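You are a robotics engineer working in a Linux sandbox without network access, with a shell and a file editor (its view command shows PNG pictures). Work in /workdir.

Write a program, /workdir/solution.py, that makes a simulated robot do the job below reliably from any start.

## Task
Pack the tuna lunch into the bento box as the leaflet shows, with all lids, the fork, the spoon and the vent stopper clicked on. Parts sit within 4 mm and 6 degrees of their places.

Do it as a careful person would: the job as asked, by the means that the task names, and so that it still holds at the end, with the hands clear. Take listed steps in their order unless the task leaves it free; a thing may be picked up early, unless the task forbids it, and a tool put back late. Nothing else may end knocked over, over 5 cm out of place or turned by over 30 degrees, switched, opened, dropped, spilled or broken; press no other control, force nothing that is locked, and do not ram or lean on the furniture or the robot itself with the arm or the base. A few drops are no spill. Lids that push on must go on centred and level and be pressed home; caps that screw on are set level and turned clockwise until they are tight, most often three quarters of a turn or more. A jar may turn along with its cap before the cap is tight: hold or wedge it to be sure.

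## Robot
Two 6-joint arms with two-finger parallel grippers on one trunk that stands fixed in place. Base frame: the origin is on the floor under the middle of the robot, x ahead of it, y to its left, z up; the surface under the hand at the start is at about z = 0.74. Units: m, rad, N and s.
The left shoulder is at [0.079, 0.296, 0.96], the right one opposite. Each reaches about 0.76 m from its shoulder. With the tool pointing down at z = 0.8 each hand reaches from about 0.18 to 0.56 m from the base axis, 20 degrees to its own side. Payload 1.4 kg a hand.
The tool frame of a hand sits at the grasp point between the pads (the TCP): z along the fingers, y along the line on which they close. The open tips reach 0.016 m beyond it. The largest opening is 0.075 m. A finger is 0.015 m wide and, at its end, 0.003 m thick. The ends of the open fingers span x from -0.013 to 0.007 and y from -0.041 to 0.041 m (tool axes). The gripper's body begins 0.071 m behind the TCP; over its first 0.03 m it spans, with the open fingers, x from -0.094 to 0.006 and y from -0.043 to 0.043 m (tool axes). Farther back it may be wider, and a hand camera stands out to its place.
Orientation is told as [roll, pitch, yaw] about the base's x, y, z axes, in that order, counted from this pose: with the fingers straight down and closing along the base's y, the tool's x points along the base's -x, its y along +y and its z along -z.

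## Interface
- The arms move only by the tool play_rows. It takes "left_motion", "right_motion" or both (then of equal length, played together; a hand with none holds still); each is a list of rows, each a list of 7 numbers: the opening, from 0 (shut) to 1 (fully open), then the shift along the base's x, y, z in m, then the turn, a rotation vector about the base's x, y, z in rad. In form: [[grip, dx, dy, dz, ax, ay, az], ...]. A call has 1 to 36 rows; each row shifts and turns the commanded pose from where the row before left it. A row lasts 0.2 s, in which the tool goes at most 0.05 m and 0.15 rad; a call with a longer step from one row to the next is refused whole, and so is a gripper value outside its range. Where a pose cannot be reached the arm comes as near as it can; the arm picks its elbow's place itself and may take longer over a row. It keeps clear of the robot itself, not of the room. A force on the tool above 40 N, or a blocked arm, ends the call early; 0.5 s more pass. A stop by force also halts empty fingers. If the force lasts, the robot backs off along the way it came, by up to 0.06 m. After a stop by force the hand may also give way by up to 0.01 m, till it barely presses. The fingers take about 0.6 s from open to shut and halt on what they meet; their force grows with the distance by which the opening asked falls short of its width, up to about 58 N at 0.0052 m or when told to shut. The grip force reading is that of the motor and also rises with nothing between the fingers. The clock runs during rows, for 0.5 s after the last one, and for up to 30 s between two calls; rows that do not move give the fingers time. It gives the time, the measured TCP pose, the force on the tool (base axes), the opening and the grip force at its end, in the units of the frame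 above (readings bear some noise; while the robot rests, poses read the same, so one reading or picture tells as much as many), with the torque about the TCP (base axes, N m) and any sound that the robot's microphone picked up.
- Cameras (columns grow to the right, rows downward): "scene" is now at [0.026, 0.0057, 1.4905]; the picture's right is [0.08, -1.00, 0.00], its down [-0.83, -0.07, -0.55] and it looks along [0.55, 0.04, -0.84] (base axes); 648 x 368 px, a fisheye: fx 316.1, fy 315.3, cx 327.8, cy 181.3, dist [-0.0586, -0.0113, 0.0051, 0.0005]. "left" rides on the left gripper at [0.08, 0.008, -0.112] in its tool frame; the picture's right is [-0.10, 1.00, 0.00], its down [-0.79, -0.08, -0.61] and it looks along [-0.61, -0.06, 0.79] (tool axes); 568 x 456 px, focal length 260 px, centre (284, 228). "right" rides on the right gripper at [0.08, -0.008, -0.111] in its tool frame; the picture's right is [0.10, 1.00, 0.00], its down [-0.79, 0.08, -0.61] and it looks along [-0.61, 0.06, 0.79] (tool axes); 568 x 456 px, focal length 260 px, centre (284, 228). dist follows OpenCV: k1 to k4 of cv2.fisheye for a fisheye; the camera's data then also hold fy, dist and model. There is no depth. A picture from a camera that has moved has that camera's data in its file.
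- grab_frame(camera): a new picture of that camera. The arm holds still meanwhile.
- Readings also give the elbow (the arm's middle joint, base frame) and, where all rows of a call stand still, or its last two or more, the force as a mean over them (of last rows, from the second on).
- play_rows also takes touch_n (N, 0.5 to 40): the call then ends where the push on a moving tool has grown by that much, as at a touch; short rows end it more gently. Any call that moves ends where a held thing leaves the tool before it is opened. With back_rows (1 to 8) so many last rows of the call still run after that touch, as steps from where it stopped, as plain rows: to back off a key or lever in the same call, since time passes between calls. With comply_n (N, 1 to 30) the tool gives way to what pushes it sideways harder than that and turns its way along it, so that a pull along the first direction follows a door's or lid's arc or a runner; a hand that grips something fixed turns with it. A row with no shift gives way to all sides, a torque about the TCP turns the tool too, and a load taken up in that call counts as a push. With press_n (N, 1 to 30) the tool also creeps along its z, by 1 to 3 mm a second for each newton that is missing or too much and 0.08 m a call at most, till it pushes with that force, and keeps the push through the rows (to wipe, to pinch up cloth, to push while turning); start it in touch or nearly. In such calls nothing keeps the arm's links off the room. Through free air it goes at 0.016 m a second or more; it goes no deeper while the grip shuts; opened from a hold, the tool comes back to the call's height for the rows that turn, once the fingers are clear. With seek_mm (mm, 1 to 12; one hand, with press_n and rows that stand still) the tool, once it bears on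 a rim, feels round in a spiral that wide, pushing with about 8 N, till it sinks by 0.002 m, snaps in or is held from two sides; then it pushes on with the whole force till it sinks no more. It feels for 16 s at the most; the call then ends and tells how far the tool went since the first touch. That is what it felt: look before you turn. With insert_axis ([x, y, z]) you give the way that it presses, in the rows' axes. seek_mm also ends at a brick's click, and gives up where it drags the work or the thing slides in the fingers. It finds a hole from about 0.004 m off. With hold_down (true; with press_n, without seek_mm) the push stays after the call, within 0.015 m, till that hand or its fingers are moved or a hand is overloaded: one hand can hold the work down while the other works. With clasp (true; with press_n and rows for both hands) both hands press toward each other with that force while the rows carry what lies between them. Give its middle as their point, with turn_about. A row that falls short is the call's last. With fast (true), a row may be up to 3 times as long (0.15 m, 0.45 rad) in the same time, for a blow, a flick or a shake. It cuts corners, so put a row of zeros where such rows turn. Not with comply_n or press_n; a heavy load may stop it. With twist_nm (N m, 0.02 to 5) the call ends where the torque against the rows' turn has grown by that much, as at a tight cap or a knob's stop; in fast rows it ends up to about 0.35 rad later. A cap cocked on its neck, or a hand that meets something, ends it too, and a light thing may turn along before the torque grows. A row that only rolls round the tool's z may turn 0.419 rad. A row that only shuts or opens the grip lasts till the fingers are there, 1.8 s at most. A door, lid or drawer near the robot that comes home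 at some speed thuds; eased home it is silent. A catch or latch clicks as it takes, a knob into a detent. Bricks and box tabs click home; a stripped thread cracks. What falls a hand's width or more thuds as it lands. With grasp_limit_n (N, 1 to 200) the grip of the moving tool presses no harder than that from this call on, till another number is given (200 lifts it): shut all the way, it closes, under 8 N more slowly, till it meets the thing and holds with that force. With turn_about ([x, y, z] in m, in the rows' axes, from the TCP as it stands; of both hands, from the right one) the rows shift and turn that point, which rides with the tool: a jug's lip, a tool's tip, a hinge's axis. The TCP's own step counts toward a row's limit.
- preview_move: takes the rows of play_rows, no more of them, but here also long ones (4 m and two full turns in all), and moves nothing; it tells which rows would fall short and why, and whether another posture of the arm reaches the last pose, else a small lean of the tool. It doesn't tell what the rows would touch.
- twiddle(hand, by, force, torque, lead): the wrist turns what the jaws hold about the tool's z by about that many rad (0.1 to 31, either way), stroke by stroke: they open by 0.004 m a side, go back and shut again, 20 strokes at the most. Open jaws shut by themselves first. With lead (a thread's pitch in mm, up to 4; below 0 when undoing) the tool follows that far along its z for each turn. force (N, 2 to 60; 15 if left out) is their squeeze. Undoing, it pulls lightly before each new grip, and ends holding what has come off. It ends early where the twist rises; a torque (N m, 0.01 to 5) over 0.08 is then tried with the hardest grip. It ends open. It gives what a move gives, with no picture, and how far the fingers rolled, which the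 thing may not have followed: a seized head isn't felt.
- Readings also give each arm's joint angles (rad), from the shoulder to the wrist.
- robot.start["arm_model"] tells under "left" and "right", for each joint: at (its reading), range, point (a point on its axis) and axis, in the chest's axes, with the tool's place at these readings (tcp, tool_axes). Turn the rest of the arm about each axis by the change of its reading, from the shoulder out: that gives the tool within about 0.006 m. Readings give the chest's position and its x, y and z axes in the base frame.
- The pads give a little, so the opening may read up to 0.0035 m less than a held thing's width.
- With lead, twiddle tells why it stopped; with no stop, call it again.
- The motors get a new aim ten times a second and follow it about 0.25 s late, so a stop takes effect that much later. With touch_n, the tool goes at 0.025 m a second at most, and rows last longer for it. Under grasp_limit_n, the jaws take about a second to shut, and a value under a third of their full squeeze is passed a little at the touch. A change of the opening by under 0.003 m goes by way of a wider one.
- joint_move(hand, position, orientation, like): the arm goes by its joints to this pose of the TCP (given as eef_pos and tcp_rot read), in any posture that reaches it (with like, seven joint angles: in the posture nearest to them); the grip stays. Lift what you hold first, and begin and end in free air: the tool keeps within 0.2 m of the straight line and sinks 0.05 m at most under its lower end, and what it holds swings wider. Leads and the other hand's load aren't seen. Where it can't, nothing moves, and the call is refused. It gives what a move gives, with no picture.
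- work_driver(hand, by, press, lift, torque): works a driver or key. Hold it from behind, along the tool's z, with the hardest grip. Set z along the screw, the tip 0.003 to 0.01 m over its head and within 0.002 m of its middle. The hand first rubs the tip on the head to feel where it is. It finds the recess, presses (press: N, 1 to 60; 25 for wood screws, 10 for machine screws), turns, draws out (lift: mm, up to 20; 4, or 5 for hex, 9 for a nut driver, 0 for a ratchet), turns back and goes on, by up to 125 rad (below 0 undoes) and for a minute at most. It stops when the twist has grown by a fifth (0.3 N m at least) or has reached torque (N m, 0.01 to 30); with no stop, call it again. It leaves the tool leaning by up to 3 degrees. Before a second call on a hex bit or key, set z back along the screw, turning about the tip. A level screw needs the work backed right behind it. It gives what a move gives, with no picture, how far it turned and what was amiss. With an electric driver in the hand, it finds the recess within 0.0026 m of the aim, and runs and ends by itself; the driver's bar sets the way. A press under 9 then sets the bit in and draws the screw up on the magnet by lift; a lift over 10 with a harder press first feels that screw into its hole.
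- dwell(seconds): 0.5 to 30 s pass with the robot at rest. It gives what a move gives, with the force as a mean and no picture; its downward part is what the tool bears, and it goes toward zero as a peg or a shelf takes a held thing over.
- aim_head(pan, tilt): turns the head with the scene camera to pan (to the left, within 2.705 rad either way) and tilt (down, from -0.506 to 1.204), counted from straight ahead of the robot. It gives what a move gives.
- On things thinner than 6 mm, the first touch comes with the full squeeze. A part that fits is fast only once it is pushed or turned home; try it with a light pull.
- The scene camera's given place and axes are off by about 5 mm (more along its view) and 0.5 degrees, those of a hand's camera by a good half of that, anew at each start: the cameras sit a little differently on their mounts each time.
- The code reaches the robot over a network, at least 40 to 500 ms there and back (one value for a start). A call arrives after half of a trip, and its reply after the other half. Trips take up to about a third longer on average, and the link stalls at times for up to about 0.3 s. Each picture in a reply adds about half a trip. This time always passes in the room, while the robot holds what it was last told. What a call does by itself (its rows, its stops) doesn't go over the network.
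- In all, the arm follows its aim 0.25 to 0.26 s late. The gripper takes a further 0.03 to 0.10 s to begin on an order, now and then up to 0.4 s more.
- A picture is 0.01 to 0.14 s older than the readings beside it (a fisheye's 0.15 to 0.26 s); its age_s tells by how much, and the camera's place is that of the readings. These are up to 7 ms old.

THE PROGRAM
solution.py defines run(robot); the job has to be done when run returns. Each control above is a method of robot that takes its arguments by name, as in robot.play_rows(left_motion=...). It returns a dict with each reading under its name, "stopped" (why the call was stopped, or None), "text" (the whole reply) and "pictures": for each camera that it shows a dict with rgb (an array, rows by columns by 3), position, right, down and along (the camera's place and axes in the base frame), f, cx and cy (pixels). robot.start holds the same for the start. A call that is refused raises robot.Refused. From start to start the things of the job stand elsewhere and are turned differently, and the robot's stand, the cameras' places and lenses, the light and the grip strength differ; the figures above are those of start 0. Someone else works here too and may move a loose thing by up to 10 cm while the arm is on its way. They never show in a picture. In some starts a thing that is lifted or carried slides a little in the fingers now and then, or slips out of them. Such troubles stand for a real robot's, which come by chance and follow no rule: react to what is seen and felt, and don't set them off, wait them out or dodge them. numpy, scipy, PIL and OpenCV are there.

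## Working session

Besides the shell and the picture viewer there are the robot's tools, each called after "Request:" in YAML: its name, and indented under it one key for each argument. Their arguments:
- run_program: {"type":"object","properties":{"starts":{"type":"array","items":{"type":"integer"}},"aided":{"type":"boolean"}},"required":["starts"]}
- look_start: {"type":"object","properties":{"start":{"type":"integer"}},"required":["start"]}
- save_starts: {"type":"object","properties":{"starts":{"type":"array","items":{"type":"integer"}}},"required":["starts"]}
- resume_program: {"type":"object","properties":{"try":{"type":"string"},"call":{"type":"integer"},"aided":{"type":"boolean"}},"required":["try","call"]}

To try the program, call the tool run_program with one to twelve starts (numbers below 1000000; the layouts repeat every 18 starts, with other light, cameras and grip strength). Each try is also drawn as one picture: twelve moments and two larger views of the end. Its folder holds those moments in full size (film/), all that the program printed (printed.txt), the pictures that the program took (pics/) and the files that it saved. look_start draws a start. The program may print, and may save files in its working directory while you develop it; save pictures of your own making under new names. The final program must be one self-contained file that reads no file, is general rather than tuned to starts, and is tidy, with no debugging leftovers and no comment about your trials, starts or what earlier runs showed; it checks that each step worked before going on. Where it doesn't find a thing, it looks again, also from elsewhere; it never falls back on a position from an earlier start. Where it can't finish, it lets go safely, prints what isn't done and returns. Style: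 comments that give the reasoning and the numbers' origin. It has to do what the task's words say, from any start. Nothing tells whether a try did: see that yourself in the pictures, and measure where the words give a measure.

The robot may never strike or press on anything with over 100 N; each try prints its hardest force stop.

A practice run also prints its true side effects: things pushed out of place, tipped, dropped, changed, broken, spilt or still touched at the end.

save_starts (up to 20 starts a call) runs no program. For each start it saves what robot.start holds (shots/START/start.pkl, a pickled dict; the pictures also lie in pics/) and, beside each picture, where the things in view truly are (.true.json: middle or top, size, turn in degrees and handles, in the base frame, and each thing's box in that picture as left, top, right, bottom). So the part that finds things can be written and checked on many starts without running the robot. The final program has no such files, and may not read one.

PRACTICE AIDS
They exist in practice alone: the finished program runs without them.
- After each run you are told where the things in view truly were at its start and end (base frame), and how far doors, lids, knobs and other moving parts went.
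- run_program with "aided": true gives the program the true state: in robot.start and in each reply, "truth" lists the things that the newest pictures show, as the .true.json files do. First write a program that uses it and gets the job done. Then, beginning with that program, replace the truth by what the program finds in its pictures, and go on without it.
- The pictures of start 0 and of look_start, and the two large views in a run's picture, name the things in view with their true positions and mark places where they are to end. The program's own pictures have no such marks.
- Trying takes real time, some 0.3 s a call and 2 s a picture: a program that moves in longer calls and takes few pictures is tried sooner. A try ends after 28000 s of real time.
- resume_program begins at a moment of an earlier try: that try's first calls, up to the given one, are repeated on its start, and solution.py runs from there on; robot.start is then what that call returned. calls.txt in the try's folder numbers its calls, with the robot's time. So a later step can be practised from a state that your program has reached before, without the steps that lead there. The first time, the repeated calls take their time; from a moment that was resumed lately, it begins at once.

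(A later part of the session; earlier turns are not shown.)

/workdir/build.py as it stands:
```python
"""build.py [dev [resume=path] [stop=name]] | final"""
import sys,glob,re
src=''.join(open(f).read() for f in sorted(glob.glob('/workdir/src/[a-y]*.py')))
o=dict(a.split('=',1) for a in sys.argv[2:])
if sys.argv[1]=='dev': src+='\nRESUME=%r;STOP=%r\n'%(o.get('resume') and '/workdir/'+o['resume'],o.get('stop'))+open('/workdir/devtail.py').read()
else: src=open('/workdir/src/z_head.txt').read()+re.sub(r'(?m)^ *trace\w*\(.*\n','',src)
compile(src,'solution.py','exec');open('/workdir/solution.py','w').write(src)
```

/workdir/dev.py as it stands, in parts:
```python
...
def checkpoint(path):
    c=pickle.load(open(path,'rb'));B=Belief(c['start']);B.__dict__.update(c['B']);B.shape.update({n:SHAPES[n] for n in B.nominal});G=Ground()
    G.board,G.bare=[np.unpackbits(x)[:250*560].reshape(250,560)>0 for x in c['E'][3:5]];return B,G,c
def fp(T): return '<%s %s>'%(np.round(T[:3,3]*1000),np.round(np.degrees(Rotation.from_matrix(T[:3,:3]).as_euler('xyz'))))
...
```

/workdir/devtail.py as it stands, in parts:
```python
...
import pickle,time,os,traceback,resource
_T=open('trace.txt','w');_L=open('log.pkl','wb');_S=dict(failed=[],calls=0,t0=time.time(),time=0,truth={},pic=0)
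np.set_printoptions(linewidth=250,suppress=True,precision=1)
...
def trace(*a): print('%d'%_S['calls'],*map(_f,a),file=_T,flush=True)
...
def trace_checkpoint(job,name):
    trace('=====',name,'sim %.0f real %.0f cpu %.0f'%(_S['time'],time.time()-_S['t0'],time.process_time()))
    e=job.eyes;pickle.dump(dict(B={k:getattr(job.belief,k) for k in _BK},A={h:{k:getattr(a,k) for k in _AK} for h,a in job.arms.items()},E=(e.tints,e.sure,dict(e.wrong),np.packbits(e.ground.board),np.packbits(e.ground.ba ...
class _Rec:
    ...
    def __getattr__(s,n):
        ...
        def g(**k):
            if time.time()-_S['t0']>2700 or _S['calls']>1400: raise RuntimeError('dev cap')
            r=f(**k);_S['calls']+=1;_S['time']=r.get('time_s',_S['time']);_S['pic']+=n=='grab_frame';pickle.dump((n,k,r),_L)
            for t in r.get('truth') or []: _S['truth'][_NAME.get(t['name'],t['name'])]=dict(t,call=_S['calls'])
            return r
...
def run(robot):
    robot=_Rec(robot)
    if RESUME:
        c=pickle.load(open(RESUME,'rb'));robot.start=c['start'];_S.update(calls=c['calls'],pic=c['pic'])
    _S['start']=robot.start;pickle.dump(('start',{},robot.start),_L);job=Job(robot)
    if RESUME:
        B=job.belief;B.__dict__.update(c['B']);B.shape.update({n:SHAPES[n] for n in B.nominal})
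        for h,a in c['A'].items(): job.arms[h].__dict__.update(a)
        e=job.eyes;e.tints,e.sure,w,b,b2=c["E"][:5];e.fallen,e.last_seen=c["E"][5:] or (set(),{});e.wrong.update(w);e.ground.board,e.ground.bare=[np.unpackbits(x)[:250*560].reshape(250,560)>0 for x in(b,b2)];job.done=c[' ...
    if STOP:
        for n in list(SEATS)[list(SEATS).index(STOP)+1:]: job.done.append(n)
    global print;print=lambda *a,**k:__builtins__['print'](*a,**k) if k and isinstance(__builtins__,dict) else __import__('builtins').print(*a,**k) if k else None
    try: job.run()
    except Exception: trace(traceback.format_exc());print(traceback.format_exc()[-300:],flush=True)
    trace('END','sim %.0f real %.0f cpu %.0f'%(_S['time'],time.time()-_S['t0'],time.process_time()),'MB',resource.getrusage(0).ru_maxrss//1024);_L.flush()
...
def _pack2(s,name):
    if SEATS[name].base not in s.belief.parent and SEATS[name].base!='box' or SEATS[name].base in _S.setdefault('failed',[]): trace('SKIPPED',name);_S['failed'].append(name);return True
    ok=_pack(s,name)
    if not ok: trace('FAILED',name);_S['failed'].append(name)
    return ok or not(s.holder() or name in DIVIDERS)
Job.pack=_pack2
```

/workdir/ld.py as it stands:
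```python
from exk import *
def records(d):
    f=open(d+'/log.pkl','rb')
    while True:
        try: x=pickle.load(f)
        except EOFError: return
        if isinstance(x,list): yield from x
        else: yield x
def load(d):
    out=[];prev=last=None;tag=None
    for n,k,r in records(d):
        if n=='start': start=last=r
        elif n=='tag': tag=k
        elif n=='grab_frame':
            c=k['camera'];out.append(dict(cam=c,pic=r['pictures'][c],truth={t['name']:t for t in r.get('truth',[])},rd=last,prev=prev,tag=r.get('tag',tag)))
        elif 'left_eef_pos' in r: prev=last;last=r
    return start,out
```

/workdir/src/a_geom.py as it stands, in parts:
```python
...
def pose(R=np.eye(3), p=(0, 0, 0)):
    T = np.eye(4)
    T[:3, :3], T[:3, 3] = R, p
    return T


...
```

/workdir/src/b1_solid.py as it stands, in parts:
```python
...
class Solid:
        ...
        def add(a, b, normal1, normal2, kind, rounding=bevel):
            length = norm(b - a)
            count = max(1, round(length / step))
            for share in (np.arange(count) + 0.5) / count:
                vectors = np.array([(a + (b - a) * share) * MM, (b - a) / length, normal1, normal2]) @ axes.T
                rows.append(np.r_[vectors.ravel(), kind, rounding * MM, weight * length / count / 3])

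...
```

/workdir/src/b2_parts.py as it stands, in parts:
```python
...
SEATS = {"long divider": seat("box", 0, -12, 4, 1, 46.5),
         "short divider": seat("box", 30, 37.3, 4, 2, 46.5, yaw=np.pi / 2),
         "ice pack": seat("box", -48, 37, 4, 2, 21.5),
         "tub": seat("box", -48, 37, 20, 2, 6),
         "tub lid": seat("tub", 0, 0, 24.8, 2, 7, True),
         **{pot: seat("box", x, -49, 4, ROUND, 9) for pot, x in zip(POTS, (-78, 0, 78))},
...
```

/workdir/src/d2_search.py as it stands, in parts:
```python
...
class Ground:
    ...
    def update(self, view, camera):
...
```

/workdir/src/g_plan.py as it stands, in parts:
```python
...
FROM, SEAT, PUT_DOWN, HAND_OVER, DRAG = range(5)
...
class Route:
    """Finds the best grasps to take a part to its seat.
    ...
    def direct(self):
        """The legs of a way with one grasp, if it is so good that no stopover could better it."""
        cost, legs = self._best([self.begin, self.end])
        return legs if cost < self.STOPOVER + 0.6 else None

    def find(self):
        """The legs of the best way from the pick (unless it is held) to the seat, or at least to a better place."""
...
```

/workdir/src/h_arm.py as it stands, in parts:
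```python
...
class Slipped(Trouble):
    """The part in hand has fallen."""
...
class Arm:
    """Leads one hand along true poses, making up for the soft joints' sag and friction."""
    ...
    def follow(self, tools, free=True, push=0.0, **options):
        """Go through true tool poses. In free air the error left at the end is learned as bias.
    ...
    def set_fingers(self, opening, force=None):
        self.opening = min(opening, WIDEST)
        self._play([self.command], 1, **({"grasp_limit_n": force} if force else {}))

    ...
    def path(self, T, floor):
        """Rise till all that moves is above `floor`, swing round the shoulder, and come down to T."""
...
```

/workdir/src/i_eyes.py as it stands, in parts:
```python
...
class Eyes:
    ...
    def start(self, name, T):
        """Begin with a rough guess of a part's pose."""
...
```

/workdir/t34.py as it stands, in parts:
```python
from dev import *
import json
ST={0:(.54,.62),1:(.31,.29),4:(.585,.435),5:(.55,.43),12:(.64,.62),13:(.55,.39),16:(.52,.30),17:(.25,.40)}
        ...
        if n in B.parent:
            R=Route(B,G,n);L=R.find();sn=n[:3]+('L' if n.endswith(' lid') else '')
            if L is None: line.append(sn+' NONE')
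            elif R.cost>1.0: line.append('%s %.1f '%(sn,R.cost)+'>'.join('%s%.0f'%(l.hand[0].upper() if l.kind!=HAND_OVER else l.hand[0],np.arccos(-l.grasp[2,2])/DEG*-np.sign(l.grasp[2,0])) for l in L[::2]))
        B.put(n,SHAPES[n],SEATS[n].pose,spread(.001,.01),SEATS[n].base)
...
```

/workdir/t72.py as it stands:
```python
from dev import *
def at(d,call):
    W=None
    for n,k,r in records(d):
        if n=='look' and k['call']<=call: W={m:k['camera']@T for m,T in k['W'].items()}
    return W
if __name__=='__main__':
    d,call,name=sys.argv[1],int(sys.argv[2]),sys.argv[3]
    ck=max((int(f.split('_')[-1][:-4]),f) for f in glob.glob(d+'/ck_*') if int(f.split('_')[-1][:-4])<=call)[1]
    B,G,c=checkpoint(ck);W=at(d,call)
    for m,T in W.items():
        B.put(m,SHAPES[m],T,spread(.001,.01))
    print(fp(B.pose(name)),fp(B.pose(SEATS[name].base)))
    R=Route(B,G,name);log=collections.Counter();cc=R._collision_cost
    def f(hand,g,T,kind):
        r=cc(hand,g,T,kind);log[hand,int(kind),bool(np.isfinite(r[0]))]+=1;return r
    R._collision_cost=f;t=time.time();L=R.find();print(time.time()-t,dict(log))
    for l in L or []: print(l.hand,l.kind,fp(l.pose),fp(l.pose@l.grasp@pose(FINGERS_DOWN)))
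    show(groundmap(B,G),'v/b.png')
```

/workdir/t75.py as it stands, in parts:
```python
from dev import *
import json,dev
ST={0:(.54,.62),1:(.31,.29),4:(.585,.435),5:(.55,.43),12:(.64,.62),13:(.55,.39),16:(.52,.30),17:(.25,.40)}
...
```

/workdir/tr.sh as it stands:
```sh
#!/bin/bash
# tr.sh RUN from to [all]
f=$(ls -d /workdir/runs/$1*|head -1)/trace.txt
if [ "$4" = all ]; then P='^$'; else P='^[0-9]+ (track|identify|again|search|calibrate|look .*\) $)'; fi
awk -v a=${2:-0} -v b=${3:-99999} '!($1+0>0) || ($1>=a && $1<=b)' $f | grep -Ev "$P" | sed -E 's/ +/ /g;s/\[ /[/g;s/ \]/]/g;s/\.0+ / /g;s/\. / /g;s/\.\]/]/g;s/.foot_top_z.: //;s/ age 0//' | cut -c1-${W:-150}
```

```bash
cd /workdir && export OMP_NUM_THREADS=1 OPENBLAS_NUM_THREADS=1 && python - <<'EOF'
import re
s=open('t34.py').read()
s=s.replace("R=Route(B,G,n);L=R.find();","R=Route(B,G,n);R.cost=0;dev.trace=lambda *a:setattr(R,'cost',a[1]);L=R.direct() or R.find();").replace("import json","import json,dev").replace("elif R.cost>1.0:","elif R.cost>1.0 or (L[-1].pose@L[-1].grasp)[2,0]<-.55:").replace("'>'.join('%s%.0f'%(l.hand[0].upper()","'D'*(L[0].kind==DRAG)+'>'.join('%s%.0f'%(l.hand[0].upper()")
open('t34.py','w').write(s)
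s=open('dev.py').read()
s=s.replace("G.board,G.bare=[np.unpackbits(x)[:250*560].reshape(250,560)>0 for x in c['E'][3:5]];return","G.board,G.bare=[np.unpackbits(x)[:250*560].reshape(250,560)>0 for x in c['E'][3:5]];G.outer[:]=1;return")
open('dev.py','w').write(s)
EOF
python t72.py runs/014_start51 280 "mayonnaise pot lid"; python t34.py $(seq 0 17) | cut -c1-330
```

```text
<[ 194. -393.  747.] [ 13. -15.  -2.]> <[435. -38. 745.] [ 0. -1. -1.]>
1.5902063846588135 {('right', 0, False): 48, ('right', 1, False): 79, ('right', 2, True): 3, ('right', 2, False): 1, ('right', 1, True): 35, ('right', 4, True): 8, ('right', 4, False): 3}
right 4 <[ 249. -370.  750.] [ 0.  0. 73.]> <[ 249. -370.  768.] [ 0.  0. 73.]>
right 1 <[434. -38. 777.] [ 0. -1. -1.]> <[434. -38. 795.] [ 0. -1. -1.]>
Traceback (most recent call last):
  File "/workdir/t34.py", line 17, in <module>
    elif R.cost>1.0 or (L[-1].pose@L[-1].grasp)[2,0]<-.55: line.append('%s %.1f '%(sn,R.cost)+'D'*(L[0].kind==DRAG)+'>'.join('%s%.0f'%(l.hand[0].upper() if l.kind!=HAND_OVER else l.hand[0],np.arccos(-l.grasp[2,2])/DEG*-np.sign(l.grasp[2,0])) for l in L[::2]))
                                                                                              ~~~^^~~~~~~~~~~~~~~~~
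TypeError: can't multiply sequence by non-int of type 'numpy.bool'
```

```bash
cd /workdir && export OMP_NUM_THREADS=1 OPENBLAS_NUM_THREADS=1 && sed -i "s/'D'\*(L\[0\].kind==DRAG)/'D'*int(L[0].kind==DRAG)/" t34.py && python t34.py $(seq 0 17) | cut -c1-330
```

```text
0 8s ice 4.1 R30>L-10 | tub 2.5 R-0>L-10 | tubL 2.0 R-0>L-20 | cra 1.7 R10>L-0 | lid 1.9 L-0>L-0
1 16s sho 2.4 L30 | ice 2.5 R10>L-0 | tub 1.8 R-0>L20 | tubL 2.1 R-10>L20 | cel 2.3 R50>L20 | cra 0.0 R40
2 9s sho 3.9 L30 | ice 6.4 R50>L-0 | tub 2.4 R20>L-0 | may 1.8 R-0>L10 | cel 0.0 R40 | mayL 1.8 R-0>L-0 | cra 0.0 R40 | spo 2.3 L40
3 5s 
4 4s 
5 23s ice 2.6 R30 | may 2.2 R-30>L20 | celL 2.8 L-20>L-0 | oniL 2.2 L-10 | lid 2.0 L-0>L-0 | sto 7.4 L150>L50
6 10s 
7 5s 
8 20s lon 4.5 L45>r30 | lid 2.1 L-0>L10 | spo 2.4 L-0>R20 | for 2.4 L-0>L-0
9 10s sho 2.4 L30 | ice 6.0 R40>L-0 | tub 0.0 L40 | tubL 2.1 R-0>L20 | may 2.3 R50>L10 | cra 0.0 R40
10 11s cel 3.5 R-60>L20 | mayL 2.4 R-10
11 5s ice 2.6 R30>L-0 | cra 1.9 R30>L-0
12 12s oni 2.0 R30>L20 | celL 0.0 R40 | cra 0.0 L40 | sto 2.7 L50>L-0
13 7s 
14 14s lon 6.7 L-15>r75>l30 | may 2.0 R-30>L10 | lid 2.0 L-0>L-0 | spo 2.3 L-0>L-0 | for 2.4 L-20>L-0
15 13s mayL 4.5 R-30>R-0 | oniL 2.8 R-30>L10 | spo 2.4 L20>R-0
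16 26s ice 3.9 L50>L-0 | tubL 1.8 R-0>L10 | mayL 2.1 R-30>L-0 | oniL 2.5 DL10
17 16s ice 4.2 L30 | tubL 1.8 R-0>L10 | may 0.0 L40 | mayL 1.7 R-0>L-0
```

```bash
cd /workdir && python - <<'EOF'
s=open('devtail.py').read()
s=s.replace("done=job.done,clicked=job.clicked,","G={k:np.packbits(getattr(e.ground,k)) for k in('sheet','inner','outer')},E2={k:getattr(e,k) for k in('unclicked','ribs')},J={k:getattr(job,k) for k in('shunned','pressed','surveyed')},dropped=_S['dropped'],done=job.done,clicked=job.clicked,")
s=s.replace("_S=dict(failed=[],","_S=dict(failed=[],dropped=set(),")
s=s.replace("job.clicked=c.get('clicked',set())\n","""job.clicked=c.get('clicked',set())
        e.ground.outer[:]=1;e.ground.__dict__.update({k:np.unpackbits(x)[:250*560].reshape(250,560)>0 for k,x in c.get('G',{}).items()});e.__dict__.update(c.get('E2',{}));job.__dict__.update(c.get('J',{}));_S['dropped']=c.get('dropped',set())
    _S['rng']=np.random.default_rng(int(abs(robot.start['left_eef_pos'][0]*1e4+robot.start['right_eef_pos'][1]*1e7)));_S['drop']={n for n in SEATS if _S['rng'].random()<float(DROP)} if DROP[0]=='0' else DROP.split(',')
    trace('DROP',_S['drop'])
""")
s+='''
_travel=Arm.travel
def _travel2(s,T,floor,opening=None):
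    if s.held in _S['drop'] and s.held not in _S['dropped'] and s.belief.parent[s.held]==s.hand:
        _S['dropped'].add(s.held);P=s.path(T,floor);s.follow(P[:max(1,int(len(P)*_S['rng'].uniform(.15,1.1)))],rest=0)
        trace('FORCED DROP',s.held);s.set_fingers(s.gap+0.012);s.opening=0.0;raise Slipped(s)
    return _travel(s,T,floor,opening)
Arm.travel=_travel2
'''
open('devtail.py','w').write(s)
s=open('build.py').read()
s=s.replace("STOP=%r\\n'%(o.get('resume') and '/workdir/'+o['resume'],o.get('stop'))","STOP=%r;DROP=%r\\n'%(o.get('resume') and '/workdir/'+o['resume'],o.get('stop'),o.get('drop','0'))")
open('build.py','w').write(s)
EOF
python build.py dev resume=runs/014_start52/ck_169.pkl "stop=mayonnaise pot" && cat sm.py
```

```text
import sys,glob,re
AB={'long divider':'LD','short divider':'SD','ice pack':'ice','tub':'tub','tub lid':'tubL','mayonnaise pot':'may','celery pot':'cel','onion pot':'oni','mayonnaise pot lid':'mayL','celery pot lid':'celL','onion pot lid':'oniL','crackers':'cra','lid':'LID','spoon':'spo','fork':'for','stopper':'stp'}
for d in sorted(sum([glob.glob('/workdir/runs/'+a+'*') for a in sys.argv[1:]],[])):
    try: L=open(d+'/trace.txt').read().split('\n')
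    except FileNotFoundError: continue
    out=[];cur=None;end=''
    for l in L:
        m=re.match(r'(\d+) ===== (.*?) sim',l)
        if m and m[2] in AB: cur=dict(n=m[2],c=m[1],p=0,g=0,t=[],f='');out.append(cur)
        elif ' END ' in l: end=l
        elif 'Traceback' in l: end='CRASH';cur and cur['t'].append('CRASH')
        elif cur:
            w=l.split(' ')[1] if ' ' in l else ''
            if w=='probe' and not(cur['n'].endswith('divider') and float(l.split()[2])>50): cur['p']+=1
            if w=='gap': cur['g']+=1
            if w=='TROUBLE': cur['t'].append(l.split(' ')[0]+':'+l.split(cur['n'],1)[-1].strip()[:24])
            if w=='FAILED': cur['f']='FAILED'
            if w=='REFUSED': cur['t'].append('refused')
    print(d.split('/')[-1],end,'last',out and AB[out[-1]['n']])
    s=' '.join('%s@%s%s%s%s%s'%(AB[c['n']],c['c'],' p%d'%c['p'] if c['p']>1 else '',' g%d'%c['g'] if c['g']>1 else '',' '+str(c['t'][:4]).replace("'",'') if c['t'] else '',' '+c['f'] if c['f'] else '')+';' for c in out if c['p']>1 or c['g']>1 or c['t'] or c['f'])
    if s: print('   ',s)
```

Request:
resume_program:
  try: "014_start52"
  call: 169
  aided: true

```text
start 52: the program ran to its end; ended at 497 s after 78 calls; force stops 0; side effects: none; picture: runs/018_start52/film.png
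truly, at the start (base frame, m): bento box middle [0.371, 0.226, 0.771], turned -92.0 degrees; long divider middle [0.36, 0.47, 0.776], turned 4.0 degrees; short divider middle [0.49, 0.624, 0.776], turned -86.0 degrees; ice pack middle [0.573, -0.116, 0.748], turned -71.0 degrees; tuna salad tub middle [0.477, -0.019, 0.766], turned -84.0 degrees; cracker pack middle [0.247, -0.01, 0.772], turned 0.0 degrees; mayonnaise pot middle [0.365, -0.009, 0.77], turned -21.0 degrees; celery pot middle [0.209, -0.21, 0.77], turned -5.0 degrees; onion pot middle [0.497, -0.211, 0.77], turned 13.0 degrees; salad tub lid middle [0.406, -0.267, 0.753], turned 72.0 degrees; mayonnaise pot lid middle [0.22, -0.31, 0.745], turned -82.0 degrees; celery pot lid middle [0.41, -0.134, 0.755], turned 67.0 degrees; onion pot lid middle [0.218, 0.11, 0.745], turned -67.0 degrees; bento lid middle [0.311, 0.658, 0.767], turned -119.0 degrees; lunch fork middle [0.288, 0.415, 0.762], turned 4.0 degrees; lunch spoon middle [0.438, 0.426, 0.762], turned 4.0 degrees
truly, at the end (base frame, m): bento box middle [0.41, 0.176, 0.771], turned -92.0 degrees; long divider middle [0.401, 0.176, 0.77], turned -92.0 degrees; short divider middle [0.446, 0.145, 0.77], turned 178.0 degrees; tuna salad tub middle [0.449, 0.222, 0.776], turned -92.0 degrees; cracker pack middle [0.247, -0.01, 0.772], turned 0.0 degrees; mayonnaise pot middle [0.364, 0.256, 0.764], turned 41.0 degrees; celery pot middle [0.209, -0.21, 0.77], turned -5.0 degrees; onion pot middle [0.497, -0.211, 0.77], turned 13.0 degrees; salad tub lid middle [0.449, 0.222, 0.79], turned -92.0 degrees; mayonnaise pot lid middle [0.22, -0.31, 0.745], turned -82.0 degrees; celery pot lid middle [0.41, -0.134, 0.755], turned 67.0 degrees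; onion pot lid middle [0.218, 0.11, 0.745], turned -67.0 degrees; bento lid middle [0.311, 0.658, 0.767], turned -119.0 degrees; lunch fork middle [0.288, 0.415, 0.762], turned 4.0 degrees; lunch spoon middle [0.438, 0.426, 0.762], turned 4.0 degrees; checked napkin middle [0.311, -0.482, 0.755], its own corners [[0.336, -0.448, 0.741], [0.372, -0.575, 0.741], [0.337, -0.439, 0.749], [0.252, -0.387, 0.741]], 31% lying open
```

```bash
cd /workdir && W=170 ./tr.sh 018_start52 | head -60
```

```text
169 DROP set()
169 ===== tub lid sim 0 real 1 cpu 1
171 cost 1.890
171 route tub lid ((right 0 0 [406 -268 765] 75 0) (right 2 0 [289 -125 768] 75 0) (left 2 0 [289 -125 768] 75 0) (left 1 0 [450 227 804] 64 0))
177 at grasp [-0.4 0.5 0.9 -0.1 0.1 0.1]
178 gap tub lid 0.059 <[0.4 -0.6 18.8] [179.9 0.1 -180]>
178 cost 1.876
178 route tub lid ((right 2 0 [289 -125 769] 75 0) (left 2 0 [289 -125 768] 75 0) (left 1 0 [450 227 804] 64 0))
185 route tub lid ((left 0 0 [289 -125 767] 75 0) (left 1 0 [450 227 804] 64 0))
193 at grasp [0.7 -1.1 -0.4 -0.5 -0.1 -0.3]
194 gap tub lid 0.059 <[0.1 1.5 17.6] [-179.5 0.1 179.7]>
194 route tub lid ((left 1 0 [450 227 803] 64 0))
197 watcher None
198 aimed [-0.6 0.3 39.4 0.1 0.4 -0.1]
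200 aimed [0 1.1 24.5 -0 0 -0.3]
203 creep [0.1 -0.4 10.7 -0.1 0.1 0.2]
204 probe 7 [0.6 0.4 1.6 -0.1 -0.1 0.1] [-1.7 0.9 0.5]
205 down -1 [0.1 0.4 -0.5 0 -0.1 0] [-0.8 1.6 3.6]
206 pushed 6 0 [-1.1 -0.6 -0.2 0.1 0.1 -0.1] [-2.4 1.7 6.8]
207 pushed 10 0 [-1.3 -0.6 -0.6 0 0.2 -0.1] [-0.3 0.4 10.9]
211 seated tub lid False True True [0.1 1 0.7 0.4 -1 0]
211 truth tub lid [-47.3 36.4 51] yaw 0 {'tilt': 0, [0.786, 0.796]} box (0.410 0.176 0.771) -92.000
211 touch_top tub lid left <[448.2 227.4 811.9] [180 0 165]>
221 pushed 10 0 [1.5 0.3 -1 0.1 -0.1 0] [3.3 -0.2 10.5]
222 reply left heard: snap
222 pushed 15 1 [1.3 0.1 -2.4 0.1 -0.3 -0.1] [1 0.2 13.5]
226 seated tub lid True True True [-0 0.2 -0.1 0 0 -0]
226 truth tub lid [-47.3 37.4 50] yaw 0 {'tilt': 0, [0.785, 0.795]} box (0.410 0.176 0.771) -92.000
226 ===== mayonnaise pot sim 459 real 132 cpu 7
226 route mayonnaise pot ((left 0 10 [363 -5 785] 57 0) (left 1 10 [362 261 779] 44 0))
232 at grasp [0.7 -0.6 0.5 -0 -0.3 -0.1]
233 gap mayonnaise pot 0.039 <[5.2 -0.5 35.8] [179.7 -10.1 -180]>
233 route mayonnaise pot ((left 1 10 [362 260 780] 44 0))
234 watcher None
235 aimed [-1.1 -0 79.6 -0.9 -0 0]
237 aimed [-0.6 -0.9 23.1 -0.2 -0.1 0]
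240 creep [0.2 -0.7 12.4 -0.1 0.1 -0]
241 probe 9 [0.3 1.1 4.2 0.2 -0.1 -0] [-0.4 -1.4 0]
242 down -1 [-0.1 0.1 -0.5 0.1 -0.1 -0] [0.1 -0.5 1.5]
246 seated mayonnaise pot False True True [0.1 -0.1 0.1 0.7 0 0]
246 truth mayonnaise pot [-78.3 -48.8 24] yaw 133 {'tilt': 0, [0.744, 0.784]} box (0.410 0.176 0.771) -92.000
247 END sim 497 real 181 cpu 9 MB 190
```

```bash
cd /workdir && sed -i "s/return ok or not(s.holder() or name in DIVIDERS)/return ok or not s.holder()/; s/or SEATS\[name\].base in _S.setdefault('failed',\[\])/or SEATS[name].base in _S['failed'] or name=='short divider' and _S['failed']/; s/>2700 or _S\['calls'\]>1400/>3300 or _S['calls']>1500/" devtail.py && python build.py dev drop=0.2
```

```text
(no output)
```

Request:
run_program:
  starts: [36,73,56,59,62,63,64,66,68,69,70,71]
  aided: true

```text
start 36: the program ran to its end; ended at 1965 s after 910 calls; force stops 0; side effects: none; picture: runs/019_start36/film.png
truly, at the start (base frame, m): bento box middle [0.296, 0.273, 0.771], turned 3.0 degrees; long divider middle [0.351, 0.466, 0.776], turned 0.0 degrees; short divider middle [0.49, 0.612, 0.776], turned -90.0 degrees; ice pack middle [0.582, -0.079, 0.748], turned 52.0 degrees; tuna salad tub middle [0.476, -0.068, 0.766], turned 95.0 degrees; cracker pack middle [0.543, -0.238, 0.768], turned -46.0 degrees; mayonnaise pot middle [0.222, -0.016, 0.77], turned -158.0 degrees; celery pot middle [0.473, 0.055, 0.765], turned 101.0 degrees; onion pot middle [0.501, 0.163, 0.76], turned 32.0 degrees; salad tub lid middle [0.392, -0.231, 0.755], turned 143.0 degrees; mayonnaise pot lid middle [0.36, -0.106, 0.755], turned -155.0 degrees; celery pot lid middle [0.255, -0.151, 0.755], turned -165.0 degrees; onion pot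 lid middle [0.347, 0.089, 0.745], turned -67.0 degrees; bento lid middle [0.301, 0.658, 0.767], turned -86.0 degrees; lunch fork middle [0.276, 0.417, 0.762], turned 0.0 degrees; lunch spoon middle [0.426, 0.418, 0.762], turned 0.0 degrees
truly, at the end (base frame, m): bento box middle [0.296, 0.276, 0.771], turned 4.0 degrees; mayonnaise pot middle [0.222, -0.016, 0.77], turned -158.0 degrees; mayonnaise pot lid middle [0.36, -0.106, 0.755], turned -155.0 degrees; bento lid middle [0.297, 0.275, 0.813], turned 4.0 degrees; lunch fork middle [0.3, 0.22, 0.815], turned 4.0 degrees; lunch spoon middle [0.293, 0.33, 0.815], turned 4.0 degrees; vent stopper middle [0.396, 0.282, 0.81], turned 77.0 degrees; checked napkin middle [0.311, -0.482, 0.755], its own corners [[0.336, -0.449, 0.741], [0.372, -0.575, 0.741], [0.337, -0.439, 0.749], [0.252, -0.387, 0.741]], 31% lying open; lid board middle [0.35, 0.535, 0.751], turned -90.0 degrees; food board middle [0.345, -0.118, 0.745], turned -86.0 degrees

start 73: the program ran to its end; ended at 2581 s after 1098 calls; force stops 0; side effects: none; picture: runs/019_start73/film.png
truly, at the start (base frame, m): bento box middle [0.505, 0.183, 0.771], turned -98.0 degrees; long divider middle [0.469, 0.435, 0.776], turned 7.0 degrees; short divider middle [0.59, 0.596, 0.776], turned -83.0 degrees; ice pack middle [0.47, -0.208, 0.758], turned -100.0 degrees; tuna salad tub middle [0.46, -0.347, 0.761], turned 164.0 degrees; cracker pack middle [0.341, -0.333, 0.767], turned 8.0 degrees; mayonnaise pot middle [0.302, -0.114, 0.77], turned -24.0 degrees; celery pot middle [0.681, -0.115, 0.76], turned 129.0 degrees; onion pot middle [0.374, -0.231, 0.77], turned -142.0 degrees; salad tub lid middle [0.589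, -0.3, 0.755], turned 116.0 degrees; mayonnaise pot lid middle [0.373, -0.131, 0.755], turned 179.0 degrees; celery pot lid middle [0.322, -0.024, 0.755], turned 70.0 degrees; onion pot lid middle [0.292, 0.054, 0.745], turned 72.0 degrees; bento lid middle [0.424, 0.549, 0.767], turned 7.0 degrees; lunch fork middle [0.4, 0.377, 0.762], turned 7.0 degrees; lunch spoon middle [0.549, 0.396, 0.762], turned 7.0 degrees
truly, at the end (base frame, m): bento box middle [0.521, 0.189, 0.771], turned -102.0 degrees; bento lid middle [0.521, 0.189, 0.812], turned -102.0 degrees; lunch fork middle [0.467, 0.201, 0.814], turned -102.0 degrees; food board middle [0.446, -0.162, 0.745], turned -89.0 degrees; striped tea towel middle [0.693, -0.515, 0.758], its own corners [[0.68, -0.416, 0.741], [0.594, -0.558, 0.741], [0.765, -0.615, 0.741], [0.777, -0.455, 0.772]], 23% lying open; checked napkin middle [0.411, -0.532, 0.755], its own corners [[0.436, -0.498, 0.741], [0.472, -0.625, 0.741], [0.437, -0.489, 0.749], [0.352, -0.437, 0.741]], 31% lying open; lid board middle [0.46, 0.503, 0.751], turned -83.0 degrees
elf.tints[camera])
                ~~~~~~~~~~~~~~~~~~~~~^^^^^^^^^^^^^^^
  File "solution.py", line 2672, in g
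    if time.time()-_S['t0']>3300 or _S['calls']>1500: raise RuntimeError('dev cap')
                                                      ^^^^^^^^^^^^^^^^^^^^^^^^^^^^^
RuntimeError: dev cap

start 56: the program ran to its end; ended at 2162 s after 1117 calls; force stops 0; side effects: lb spoon is still touched; picture: runs/019_start56/film.png
truly, at the start (base frame, m): bento box middle [0.532, 0.106, 0.771], turned -86.0 degrees; long divider middle [0.531, 0.344, 0.776], turned 0.0 degrees; short divider middle [0.672, 0.488, 0.776], turned -90.0 degrees; ice pack middle [0.63, -0.14, 0.758], turned -90.0 degrees; tuna salad tub middle [0.545, -0.14, 0.766], turned -90.0 degrees; cracker pack middle [0.551, -0.367, 0.769], turned 67.0 degrees; mayonnaise pot middle [0.468, -0.352, 0.77], turned -45.0 degrees; celery pot middle [0.699, -0.185, 0.76], turned -18.0 degrees; onion pot middle [0.38, -0.007, 0.76], turned -166.0 degrees; salad tub lid middle [0.469, -0.098, 0.755], turned 83.0 degrees; mayonnaise pot lid middle [0.47, -0.444, 0.745], turned -68.0 degrees; celery pot lid middle [0.361, -0.081, 0.755], turned 132.0 degrees; onion pot lid middle [0.373, -0.283, 0.755], turned 53.0 degrees; bento lid middle [0.501, 0.463, 0.767], turned 0.0 degrees; lunch fork middle [0.456, 0.295, 0.762], turned 0.0 degrees; lunch spoon middle [0.606, 0.295, 0.762], turned 0.0 degrees
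truly, at the end (base frame, m): bento box middle [0.541, 0.102, 0.771], turned -84.0 degrees; long divider middle [0.532, 0.101, 0.77], turned -84.0 degrees; bento lid middle [0.541, 0.102, 0.812], turned -84.0 degrees; lunch fork middle [0.409, 0.295, 0.76], turned -2.0 degrees; lunch spoon middle [0.593, 0.107, 0.835], turned -84.0 degrees; vent stopper middle [0.381, 0.186, 0.748], turned 177.0 degrees; bento leaflet middle [0.845, 0.135, 0.873], turned -86.0 degrees; lid board middle [0.503, 0.41, 0.751], turned -92.0 degrees; food board middle [0.505, -0.21, 0.745], turned -90.0 degrees
eply = self.robot.play_rows(**{self.hand + "_motion": rows}, **options)
  File "solution.py", line 2672, in g
    if time.time()-_S['t0']>3300 or _S['calls']>1500: raise RuntimeError('dev cap')
                                                      ^^^^^^^^^^^^^^^^^^^^^^^^^^^^^
RuntimeError: dev cap

start 59: the program ran to its end; ended at 1482 s after 640 calls; force stops 0; side effects: none; picture: runs/019_start59/film.png
truly, at the start (base frame, m): bento box middle [0.413, 0.155, 0.771], turned 3.0 degrees; long divider middle [0.343, 0.449, 0.776], turned -1.0 degrees; short divider middle [0.487, 0.59, 0.776], turned -91.0 degrees; ice pack middle [0.553, -0.113, 0.755], turned -33.0 degrees; tuna salad tub middle [0.372, -0.07, 0.766], turned -157.0 degrees; cracker pack middle [0.249, -0.086, 0.772], turned -176.0 degrees; mayonnaise pot middle [0.218, -0.286, 0.76], turned -156.0 degrees; celery pot middle [0.235, -0.209, 0.77], turned -79.0 degrees; onion pot middle [0.249, -0.008, 0.77], turned -130.0 degrees; salad tub lid middle [0.395, -0.18, 0.755], turned -90.0 degrees; mayonnaise pot lid middle [0.484, -0.261, 0.753], turned 14.0 degrees; celery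 pot lid middle [0.219, 0.1, 0.745], turned 165.0 degrees; onion pot lid middle [0.218, 0.209, 0.745], turned -22.0 degrees; bento lid middle [0.311, 0.63, 0.767], turned -132.0 degrees; lunch fork middle [0.267, 0.401, 0.762], turned -1.0 degrees; lunch spoon middle [0.417, 0.398, 0.762], turned -1.0 degrees
truly, at the end (base frame, m): bento box middle [0.415, 0.156, 0.771], turned 3.0 degrees; bento lid middle [0.415, 0.156, 0.812], turned 3.0 degrees; lunch fork middle [0.417, 0.101, 0.814], turned 3.0 degrees; lunch spoon middle [0.411, 0.211, 0.814], turned 3.0 degrees; vent stopper middle [0.515, 0.161, 0.809], turned 171.0 degrees; checked napkin middle [0.311, -0.482, 0.755], its own corners [[0.336, -0.448, 0.741], [0.372, -0.575, 0.741], [0.337, -0.439, 0.749], [0.252, -0.387, 0.741]], 31% lying open; lid board middle [0.345, 0.518, 0.751], turned -91.0 degrees; food board middle [0.355, -0.11, 0.745], turned -90.0 degrees

start 62: the program ran to its end; ended at 2161 s after 919 calls; force stops 0; side effects: none; picture: runs/019_start62/film.png
truly, at the start (base frame, m): bento box middle [0.439, 0.055, 0.771], turned 173.0 degrees; long divider middle [0.395, 0.363, 0.776], turned -2.0 degrees; short divider middle [0.541, 0.501, 0.776], turned -92.0 degrees; ice pack middle [0.53, -0.14, 0.758], turned -90.0 degrees; tuna salad tub middle [0.445, -0.14, 0.766], turned -90.0 degrees; cracker pack middle [0.613, -0.24, 0.762], turned 142.0 degrees; mayonnaise pot middle [0.254, -0.389, 0.76], turned 89.0 degrees; celery pot middle [0.353, -0.247, 0.77], turned -81.0 degrees; onion pot middle [0.241, 0.069, 0.76], turned -72.0 degrees; salad tub lid middle [0.44, -0.392, 0.751], turned 115.0 degrees; mayonnaise pot lid middle [0.326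, -0.34, 0.755], turned 70.0 degrees; celery pot lid middle [0.439, -0.258, 0.755], turned 63.0 degrees; onion pot lid middle [0.247, -0.039, 0.745], turned -118.0 degrees; bento lid middle [0.37, 0.483, 0.767], turned -2.0 degrees; lunch fork middle [0.318, 0.316, 0.762], turned -2.0 degrees; lunch spoon middle [0.468, 0.311, 0.762], turned -2.0 degrees
truly, at the end (base frame, m): bento box middle [0.443, 0.053, 0.771], turned 173.0 degrees; bento lid middle [0.443, 0.052, 0.813], turned 173.0 degrees; lunch fork middle [0.318, 0.316, 0.762], turned -2.0 degrees; lunch spoon middle [0.366, 0.054, 0.81], turned 145.0 degrees; food board middle [0.405, -0.21, 0.745], turned -90.0 degrees; checked napkin middle [0.361, -0.582, 0.755], its own corners [[0.386, -0.549, 0.741], [0.422, -0.675, 0.741], [0.387, -0.539, 0.749], [0.302, -0.487, 0.741]], 31% lying open; lid board middle [0.397, 0.432, 0.751], turned -92.0 degrees; bento leaflet middle [0.764, 0.094, 0.873], turned -108.0 degrees
elf.tints[camera])
                ~~~~~~~~~~~~~~~~~~~~~^^^^^^^^^^^^^^^
  File "solution.py", line 2672, in g
    if time.time()-_S['t0']>3300 or _S['calls']>1500: raise RuntimeError('dev cap')
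                                                      ^^^^^^^^^^^^^^^^^^^^^^^^^^^^^
RuntimeError: dev cap

start 63: the program ran to its end; ended at 2140 s after 915 calls; force stops 0; side effects: none; picture: runs/019_start63/film.png
truly, at the start (base frame, m): bento box middle [0.475, 0.168, 0.771], turned -95.0 degrees; long divider middle [0.468, 0.424, 0.776], turned 0.0 degrees; short divider middle [0.609, 0.568, 0.776], turned -90.0 degrees; ice pack middle [0.61, -0.173, 0.758], turned -74.0 degrees; tuna salad tub middle [0.413, -0.209, 0.766], turned -74.0 degrees; cracker pack middle [0.651, -0.28, 0.767], turned -179.0 degrees; mayonnaise pot middle [0.694, -0.145, 0.76], turned -167.0 degrees; celery pot middle [0.477, -0.343, 0.76], turned 3.0 degrees; onion pot middle [0.327, 0.066, 0.76], turned -7.0 degrees; salad tub lid middle [0.495, -0.23, 0.755], turned -90.0 degrees; mayonnaise pot lid middle [0.298, -0.225, 0.755], turned 2.0 degrees; celery pot lid middle [0.423, -0.081, 0.755], turned 34.0 degrees; onion pot lid middle [0.295, -0.084, 0.755], turned -135.0 degrees; bento lid middle [0.439, 0.543, 0.767], turned 0.0 degrees; lunch fork middle [0.393, 0.376, 0.762], turned 0.0 degrees; lunch spoon middle [0.543, 0.375, 0.762], turned 0.0 degrees
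truly, at the end (base frame, m): bento box middle [0.484, 0.165, 0.771], turned -93.0 degrees; bento lid middle [0.484, 0.165, 0.812], turned -93.0 degrees; lunch fork middle [0.429, 0.169, 0.814], turned -94.0 degrees; lunch spoon middle [0.543, 0.302, 0.744], turned 2.0 degrees; checked napkin middle [0.411, -0.532, 0.755], its own corners [[0.436, -0.499, 0.741], [0.472, -0.625, 0.741], [0.437, -0.489, 0.749], [0.352, -0.437, 0.741]], 31% lying open; lid board middle [0.468, 0.493, 0.751], turned -90.0 degrees; food board middle [0.455, -0.16, 0.745], turned -90.0 degrees
eply = self.robot.play_rows(**{self.hand + "_motion": rows}, **options)
  File "solution.py", line 2672, in g
    if time.time()-_S['t0']>3300 or _S['calls']>1500: raise RuntimeError('dev cap')
                                                      ^^^^^^^^^^^^^^^^^^^^^^^^^^^^^
RuntimeError: dev cap

start 64: the program ran to its end; ended at 1661 s after 749 calls; force stops 0; side effects: none; picture: runs/019_start64/film.png
truly, at the start (base frame, m): bento box middle [0.344, 0.044, 0.771], turned -76.0 degrees; long divider middle [0.365, 0.297, 0.776], turned 5.0 degrees; short divider middle [0.493, 0.452, 0.776], turned -85.0 degrees; ice pack middle [0.513, -0.102, 0.756], turned 83.0 degrees; tuna salad tub middle [0.501, -0.242, 0.766], turned 84.0 degrees; cracker pack middle [0.311, -0.43, 0.767], turned 5.0 degrees; mayonnaise pot middle [0.267, -0.235, 0.77], turned 47.0 degrees; celery pot middle [0.23, -0.449, 0.76], turned 176.0 degrees; onion pot middle [0.576, -0.269, 0.76], turned -111.0 degrees; salad tub lid middle [0.437, -0.415, 0.754], turned 115.0 degrees; mayonnaise pot lid middle [0.22, -0.322, 0.755], turned -108.0 degrees; celery pot lid middle [0.23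, -0.16, 0.755], turned 114.0 degrees; onion pot lid middle [0.297, -0.34, 0.755], turned -63.0 degrees; bento lid middle [0.318, 0.48, 0.767], turned 124.0 degrees; lunch fork middle [0.293, 0.241, 0.762], turned 5.0 degrees; lunch spoon middle [0.443, 0.254, 0.762], turned 5.0 degrees
truly, at the end (base frame, m): bento box middle [0.351, 0.053, 0.771], turned -74.0 degrees; bento lid middle [0.351, 0.053, 0.813], turned -74.0 degrees; lunch fork middle [0.297, 0.038, 0.815], turned -75.0 degrees; lunch spoon middle [0.403, 0.068, 0.815], turned -74.0 degrees; vent stopper middle [0.378, -0.044, 0.81], turned -146.0 degrees; food board middle [0.356, -0.26, 0.745], turned -90.0 degrees; checked napkin middle [0.311, -0.632, 0.755], its own corners [[0.336, -0.599, 0.741], [0.372, -0.725, 0.741], [0.337, -0.589, 0.749], [0.252, -0.537, 0.741]], 31% lying open; lid board middle [0.359, 0.365, 0.751], turned -85.0 degrees

start 66: the program ran to its end; ended at 1970 s after 746 calls; force stops 0; side effects: none; picture: runs/019_start66/film.png
truly, at the start (base frame, m): bento box middle [0.332, 0.22, 0.771], turned 89.0 degrees; long divider middle [0.415, 0.481, 0.776], turned 0.0 degrees; short divider middle [0.555, 0.626, 0.776], turned -90.0 degrees; ice pack middle [0.434, -0.076, 0.758], turned -117.0 degrees; tuna salad tub middle [0.507, 0.188, 0.756], turned 137.0 degrees; cracker pack middle [0.245, -0.282, 0.767], turned -166.0 degrees; mayonnaise pot middle [0.287, 0.053, 0.765], turned -84.0 degrees; celery pot middle [0.59, 0.014, 0.766], turned -90.0 degrees; onion pot middle [0.601, -0.068, 0.76], turned 91.0 degrees; salad tub lid middle [0.551, -0.255, 0.752], turned -97.0 degrees; mayonnaise pot lid middle [0.264, -0.125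, 0.755], turned 47.0 degrees; celery pot lid middle [0.377, -0.307, 0.745], turned -179.0 degrees; onion pot lid middle [0.34, -0.113, 0.755], turned 23.0 degrees; bento lid middle [0.382, 0.645, 0.767], turned 162.0 degrees; lunch fork middle [0.34, 0.432, 0.762], turned 0.0 degrees; lunch spoon middle [0.49, 0.432, 0.762], turned 0.0 degrees
truly, at the end (base frame, m): bento box middle [0.331, 0.22, 0.771], turned 89.0 degrees; bento lid middle [0.331, 0.22, 0.812], turned 89.0 degrees; lunch fork middle [0.386, 0.219, 0.814], turned 89.0 degrees; lunch spoon middle [0.276, 0.22, 0.814], turned 89.0 degrees; vent stopper middle [0.332, 0.32, 0.809], turned -140.0 degrees; checked napkin middle [0.361, -0.482, 0.755], its own corners [[0.386, -0.448, 0.741], [0.422, -0.575, 0.741], [0.387, -0.439, 0.749], [0.302, -0.387, 0.741]], 31% lying open; lid board middle [0.415, 0.55, 0.751], turned -90.0 degrees; food board middle [0.405, -0.11, 0.745], turned -90.0 degrees

start 68: the program ran to its end; ended at 2141 s after 720 calls; force stops 0; side effects: lb board a is still touched; picture: runs/019_start68/film.png
truly, at the start (base frame, m): bento box middle [0.368, 0.141, 0.771], turned -176.0 degrees; long divider middle [0.346, 0.424, 0.776], turned 0.0 degrees; short divider middle [0.488, 0.567, 0.776], turned -90.0 degrees; ice pack middle [0.497, -0.041, 0.758], turned 18.0 degrees; tuna salad tub middle [0.27, -0.146, 0.766], turned 170.0 degrees; cracker pack middle [0.586, -0.204, 0.762], turned 163.0 degrees; mayonnaise pot middle [0.225, -0.324, 0.765], turned 63.0 degrees; celery pot middle [0.342, -0.271, 0.77], turned -10.0 degrees; onion pot middle [0.372, -0.09, 0.77], turned 66.0 degrees; salad tub lid middle [0.466, -0.325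, 0.752], turned 80.0 degrees; mayonnaise pot lid middle [0.287, -0.001, 0.751], turned 7.0 degrees; celery pot lid middle [0.508, -0.148, 0.755], turned 92.0 degrees; onion pot lid middle [0.375, -0.376, 0.745], turned 53.0 degrees; bento lid middle [0.326, 0.609, 0.767], turned 79.0 degrees; lunch fork middle [0.27, 0.375, 0.762], turned 0.0 degrees; lunch spoon middle [0.421, 0.374, 0.762], turned 0.0 degrees
truly, at the end (base frame, m): bento box middle [0.367, 0.14, 0.771], turned -177.0 degrees; bento lid middle [0.367, 0.14, 0.813], turned -177.0 degrees; lunch fork middle [0.326, 0.528, 0.754], turned -29.0 degrees; lunch spoon middle [0.42, 0.374, 0.762], turned 0.0 degrees; lid board middle [0.347, 0.493, 0.751], turned -90.0 degrees; checked napkin middle [0.311, -0.532, 0.755], its own corners [[0.336, -0.499, 0.741], [0.372, -0.625, 0.741], [0.337, -0.489, 0.749], [0.252, -0.437, 0.741]], 31% lying open; food board middle [0.355, -0.16, 0.745], turned -90.0 degrees
eply = self.robot.play_rows(**{self.hand + "_motion": rows}, **options)
  File "solution.py", line 2672, in g
    if time.time()-_S['t0']>3300 or _S['calls']>1500: raise RuntimeError('dev cap')
                                                      ^^^^^^^^^^^^^^^^^^^^^^^^^^^^^
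RuntimeError: dev cap

start 69: the program ran to its end; ended at 1112 s after 602 calls; force stops 0; side effects: none; picture: runs/019_start69/film.png
truly, at the start (base frame, m): bento box middle [0.382, 0.043, 0.771], turned 90.0 degrees; long divider middle [0.353, 0.287, 0.776], turned 2.0 degrees; short divider middle [0.489, 0.436, 0.776], turned -88.0 degrees; ice pack middle [0.522, -0.272, 0.758], turned -169.0 degrees; tuna salad tub middle [0.355, -0.171, 0.766], turned 102.0 degrees; cracker pack middle [0.302, -0.428, 0.768], turned -161.0 degrees; mayonnaise pot middle [0.573, -0.353, 0.76], turned 40.0 degrees; celery pot middle [0.31, -0.274, 0.77], turned 109.0 degrees; onion pot middle [0.221, -0.032, 0.76], turned -56.0 degrees; salad tub lid middle [0.395, -0.33, 0.755], turned -90.0 degrees; mayonnaise pot lid middle [0.196, -0.392, 0.754], turned 14.0 degrees; celery pot lid middle [0.418, -0.475, 0.745], turned 154.0 degrees; onion pot lid middle [0.198, -0.271, 0.755], turned 141.0 degrees; bento lid middle [0.319, 0.405, 0.767], turned 2.0 degrees; lunch fork middle [0.279, 0.235, 0.762], turned 2.0 degrees; lunch spoon middle [0.429, 0.24, 0.762], turned 2.0 degrees
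truly, at the end (base frame, m): bento box middle [0.383, 0.042, 0.771], turned 89.0 degrees; bento lid middle [0.383, 0.042, 0.812], turned 89.0 degrees; lunch fork middle [0.438, 0.041, 0.814], turned 89.0 degrees; lunch spoon middle [0.328, 0.042, 0.814], turned 89.0 degrees; vent stopper middle [0.384, 0.142, 0.809], turned -54.0 degrees; food board middle [0.355, -0.26, 0.745], turned -90.0 degrees; checked napkin middle [0.311, -0.632, 0.755], its own corners [[0.336, -0.598, 0.741], [0.372, -0.725, 0.741], [0.337, -0.589, 0.749], [0.252, -0.537, 0.741]], 31% lying open; lid board middle [0.351, 0.356, 0.751], turned -88.0 degrees

start 70: the program ran to its end; ended at 1338 s after 448 calls; force stops 0; side effects: none; picture: runs/019_start70/film.png
truly, at the start (base frame, m): bento box middle [0.371, 0.226, 0.771], turned -92.0 degrees; long divider middle [0.36, 0.469, 0.776], turned 4.0 degrees; short divider middle [0.49, 0.623, 0.776], turned -86.0 degrees; ice pack middle [0.573, -0.116, 0.748], turned -71.0 degrees; tuna salad tub middle [0.477, -0.019, 0.766], turned -84.0 degrees; cracker pack middle [0.247, -0.01, 0.772], turned 0.0 degrees; mayonnaise pot middle [0.365, -0.009, 0.77], turned -21.0 degrees; celery pot middle [0.209, -0.21, 0.77], turned -5.0 degrees; onion pot middle [0.497, -0.211, 0.77], turned 13.0 degrees; salad tub lid middle [0.406, -0.267, 0.753], turned 72.0 degrees; mayonnaise pot lid middle [0.219, -0.31, 0.745], turned -82.0 degrees; celery pot lid middle [0.41, -0.134, 0.755], turned 67.0 degrees; onion pot lid middle [0.218, 0.109, 0.745], turned -67.0 degrees; bento lid middle [0.311, 0.657, 0.767], turned -119.0 degrees; lunch fork middle [0.289, 0.415, 0.762], turned 4.0 degrees; lunch spoon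 middle [0.438, 0.426, 0.762], turned 4.0 degrees
truly, at the end (base frame, m): bento box middle [0.443, 0.172, 0.776], turned 37.0 degrees; long divider middle [0.449, 0.165, 0.775], turned 37.0 degrees; short divider middle [0.49, 0.623, 0.776], turned -86.0 degrees; ice pack middle [0.573, -0.116, 0.748], turned -71.0 degrees; tuna salad tub middle [0.477, -0.019, 0.766], turned -84.0 degrees; cracker pack middle [0.247, -0.01, 0.772], turned -1.0 degrees; mayonnaise pot middle [0.365, -0.009, 0.77], turned -21.0 degrees; celery pot middle [0.209, -0.21, 0.77], turned -5.0 degrees; onion pot middle [0.497, -0.211, 0.77], turned 13.0 degrees; salad tub lid middle [0.406, -0.267, 0.753], turned 72.0 degrees; mayonnaise pot lid middle [0.219, -0.31, 0.745], turned -82.0 degrees; celery pot lid middle [0.41, -0.134, 0.755], turned 67.0 degrees; onion pot lid middle [0.218, 0.109, 0.745], turned -67.0 degrees; bento lid middle [0.311, 0.657, 0.767], turned -119.0 degrees; lunch fork middle [0.289, 0.415, 0.762], turned 4.0 degrees; lunch spoon middle [0.438, 0.426, 0.762], turned 4.0 degrees

start 71: the program ran to its end; ended at 1864 s after 710 calls; force stops 0; side effects: none; picture: runs/019_start71/film.png
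truly, at the start (base frame, m): bento box middle [0.425, 0.15, 0.771], turned -90.0 degrees; long divider middle [0.403, 0.39, 0.776], turned -2.0 degrees; short divider middle [0.549, 0.528, 0.776], turned -92.0 degrees; ice pack middle [0.566, 0.086, 0.748], turned 99.0 degrees; tuna salad tub middle [0.445, -0.09, 0.766], turned -90.0 degrees; cracker pack middle [0.458, -0.336, 0.762], turned 173.0 degrees; mayonnaise pot middle [0.406, -0.239, 0.77], turned -121.0 degrees; celery pot middle [0.286, -0.237, 0.77], turned 118.0 degrees; onion pot middle [0.557, -0.277, 0.77], turned -129.0 degrees; salad tub lid middle [0.348, -0.34, 0.745], turned -178.0 degrees; mayonnaise pot lid middle [0.534, -0.201, 0.755], turned -19.0 degrees; celery pot lid middle [0.273, -0.112, 0.755], turned 25.0 degrees; onion pot lid middle [0.248, -0.016, 0.752], turned -113.0 degrees; bento lid middle [0.397, 0.576, 0.767], turned -66.0 degrees; lunch fork middle [0.325, 0.345, 0.762], turned -2.0 degrees; lunch spoon middle [0.475, 0.338, 0.762], turned -2.0 degrees
truly, at the end (base frame, m): bento box middle [0.423, 0.151, 0.771], turned -91.0 degrees; long divider middle [0.415, 0.347, 0.762], turned -5.0 degrees; short divider middle [0.549, 0.528, 0.776], turned -92.0 degrees; ice pack middle [0.461, 0.199, 0.752], turned -90.0 degrees; tuna salad tub middle [0.461, 0.199, 0.776], turned 90.0 degrees; cracker pack middle [0.459, 0.072, 0.766], turned -91.0 degrees; mayonnaise pot middle [0.375, 0.23, 0.764], turned 40.0 degrees; celery pot middle [0.374, 0.151, 0.764], turned 39.0 degrees; onion pot middle [0.373, 0.074, 0.764], turned 175.0 degrees; salad tub lid middle [0.461, 0.199, 0.79], turned -90.0 degrees; mayonnaise pot lid middle [0.375, 0.23, 0.782], turned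 128.0 degrees; celery pot lid middle [0.374, 0.151, 0.782], turned 159.0 degrees; onion pot lid middle [0.373, 0.074, 0.782], turned 21.0 degrees; bento lid middle [0.555, 0.198, 0.796], turned -87.0 degrees; lunch fork middle [0.317, 0.301, 0.744], turned -9.0 degrees; checked napkin middle [0.361, -0.532, 0.755], its own corners [[0.386, -0.499, 0.741], [0.422, -0.625, 0.741], [0.387, -0.489, 0.749], [0.302, -0.437, 0.741]], 31% lying open
```

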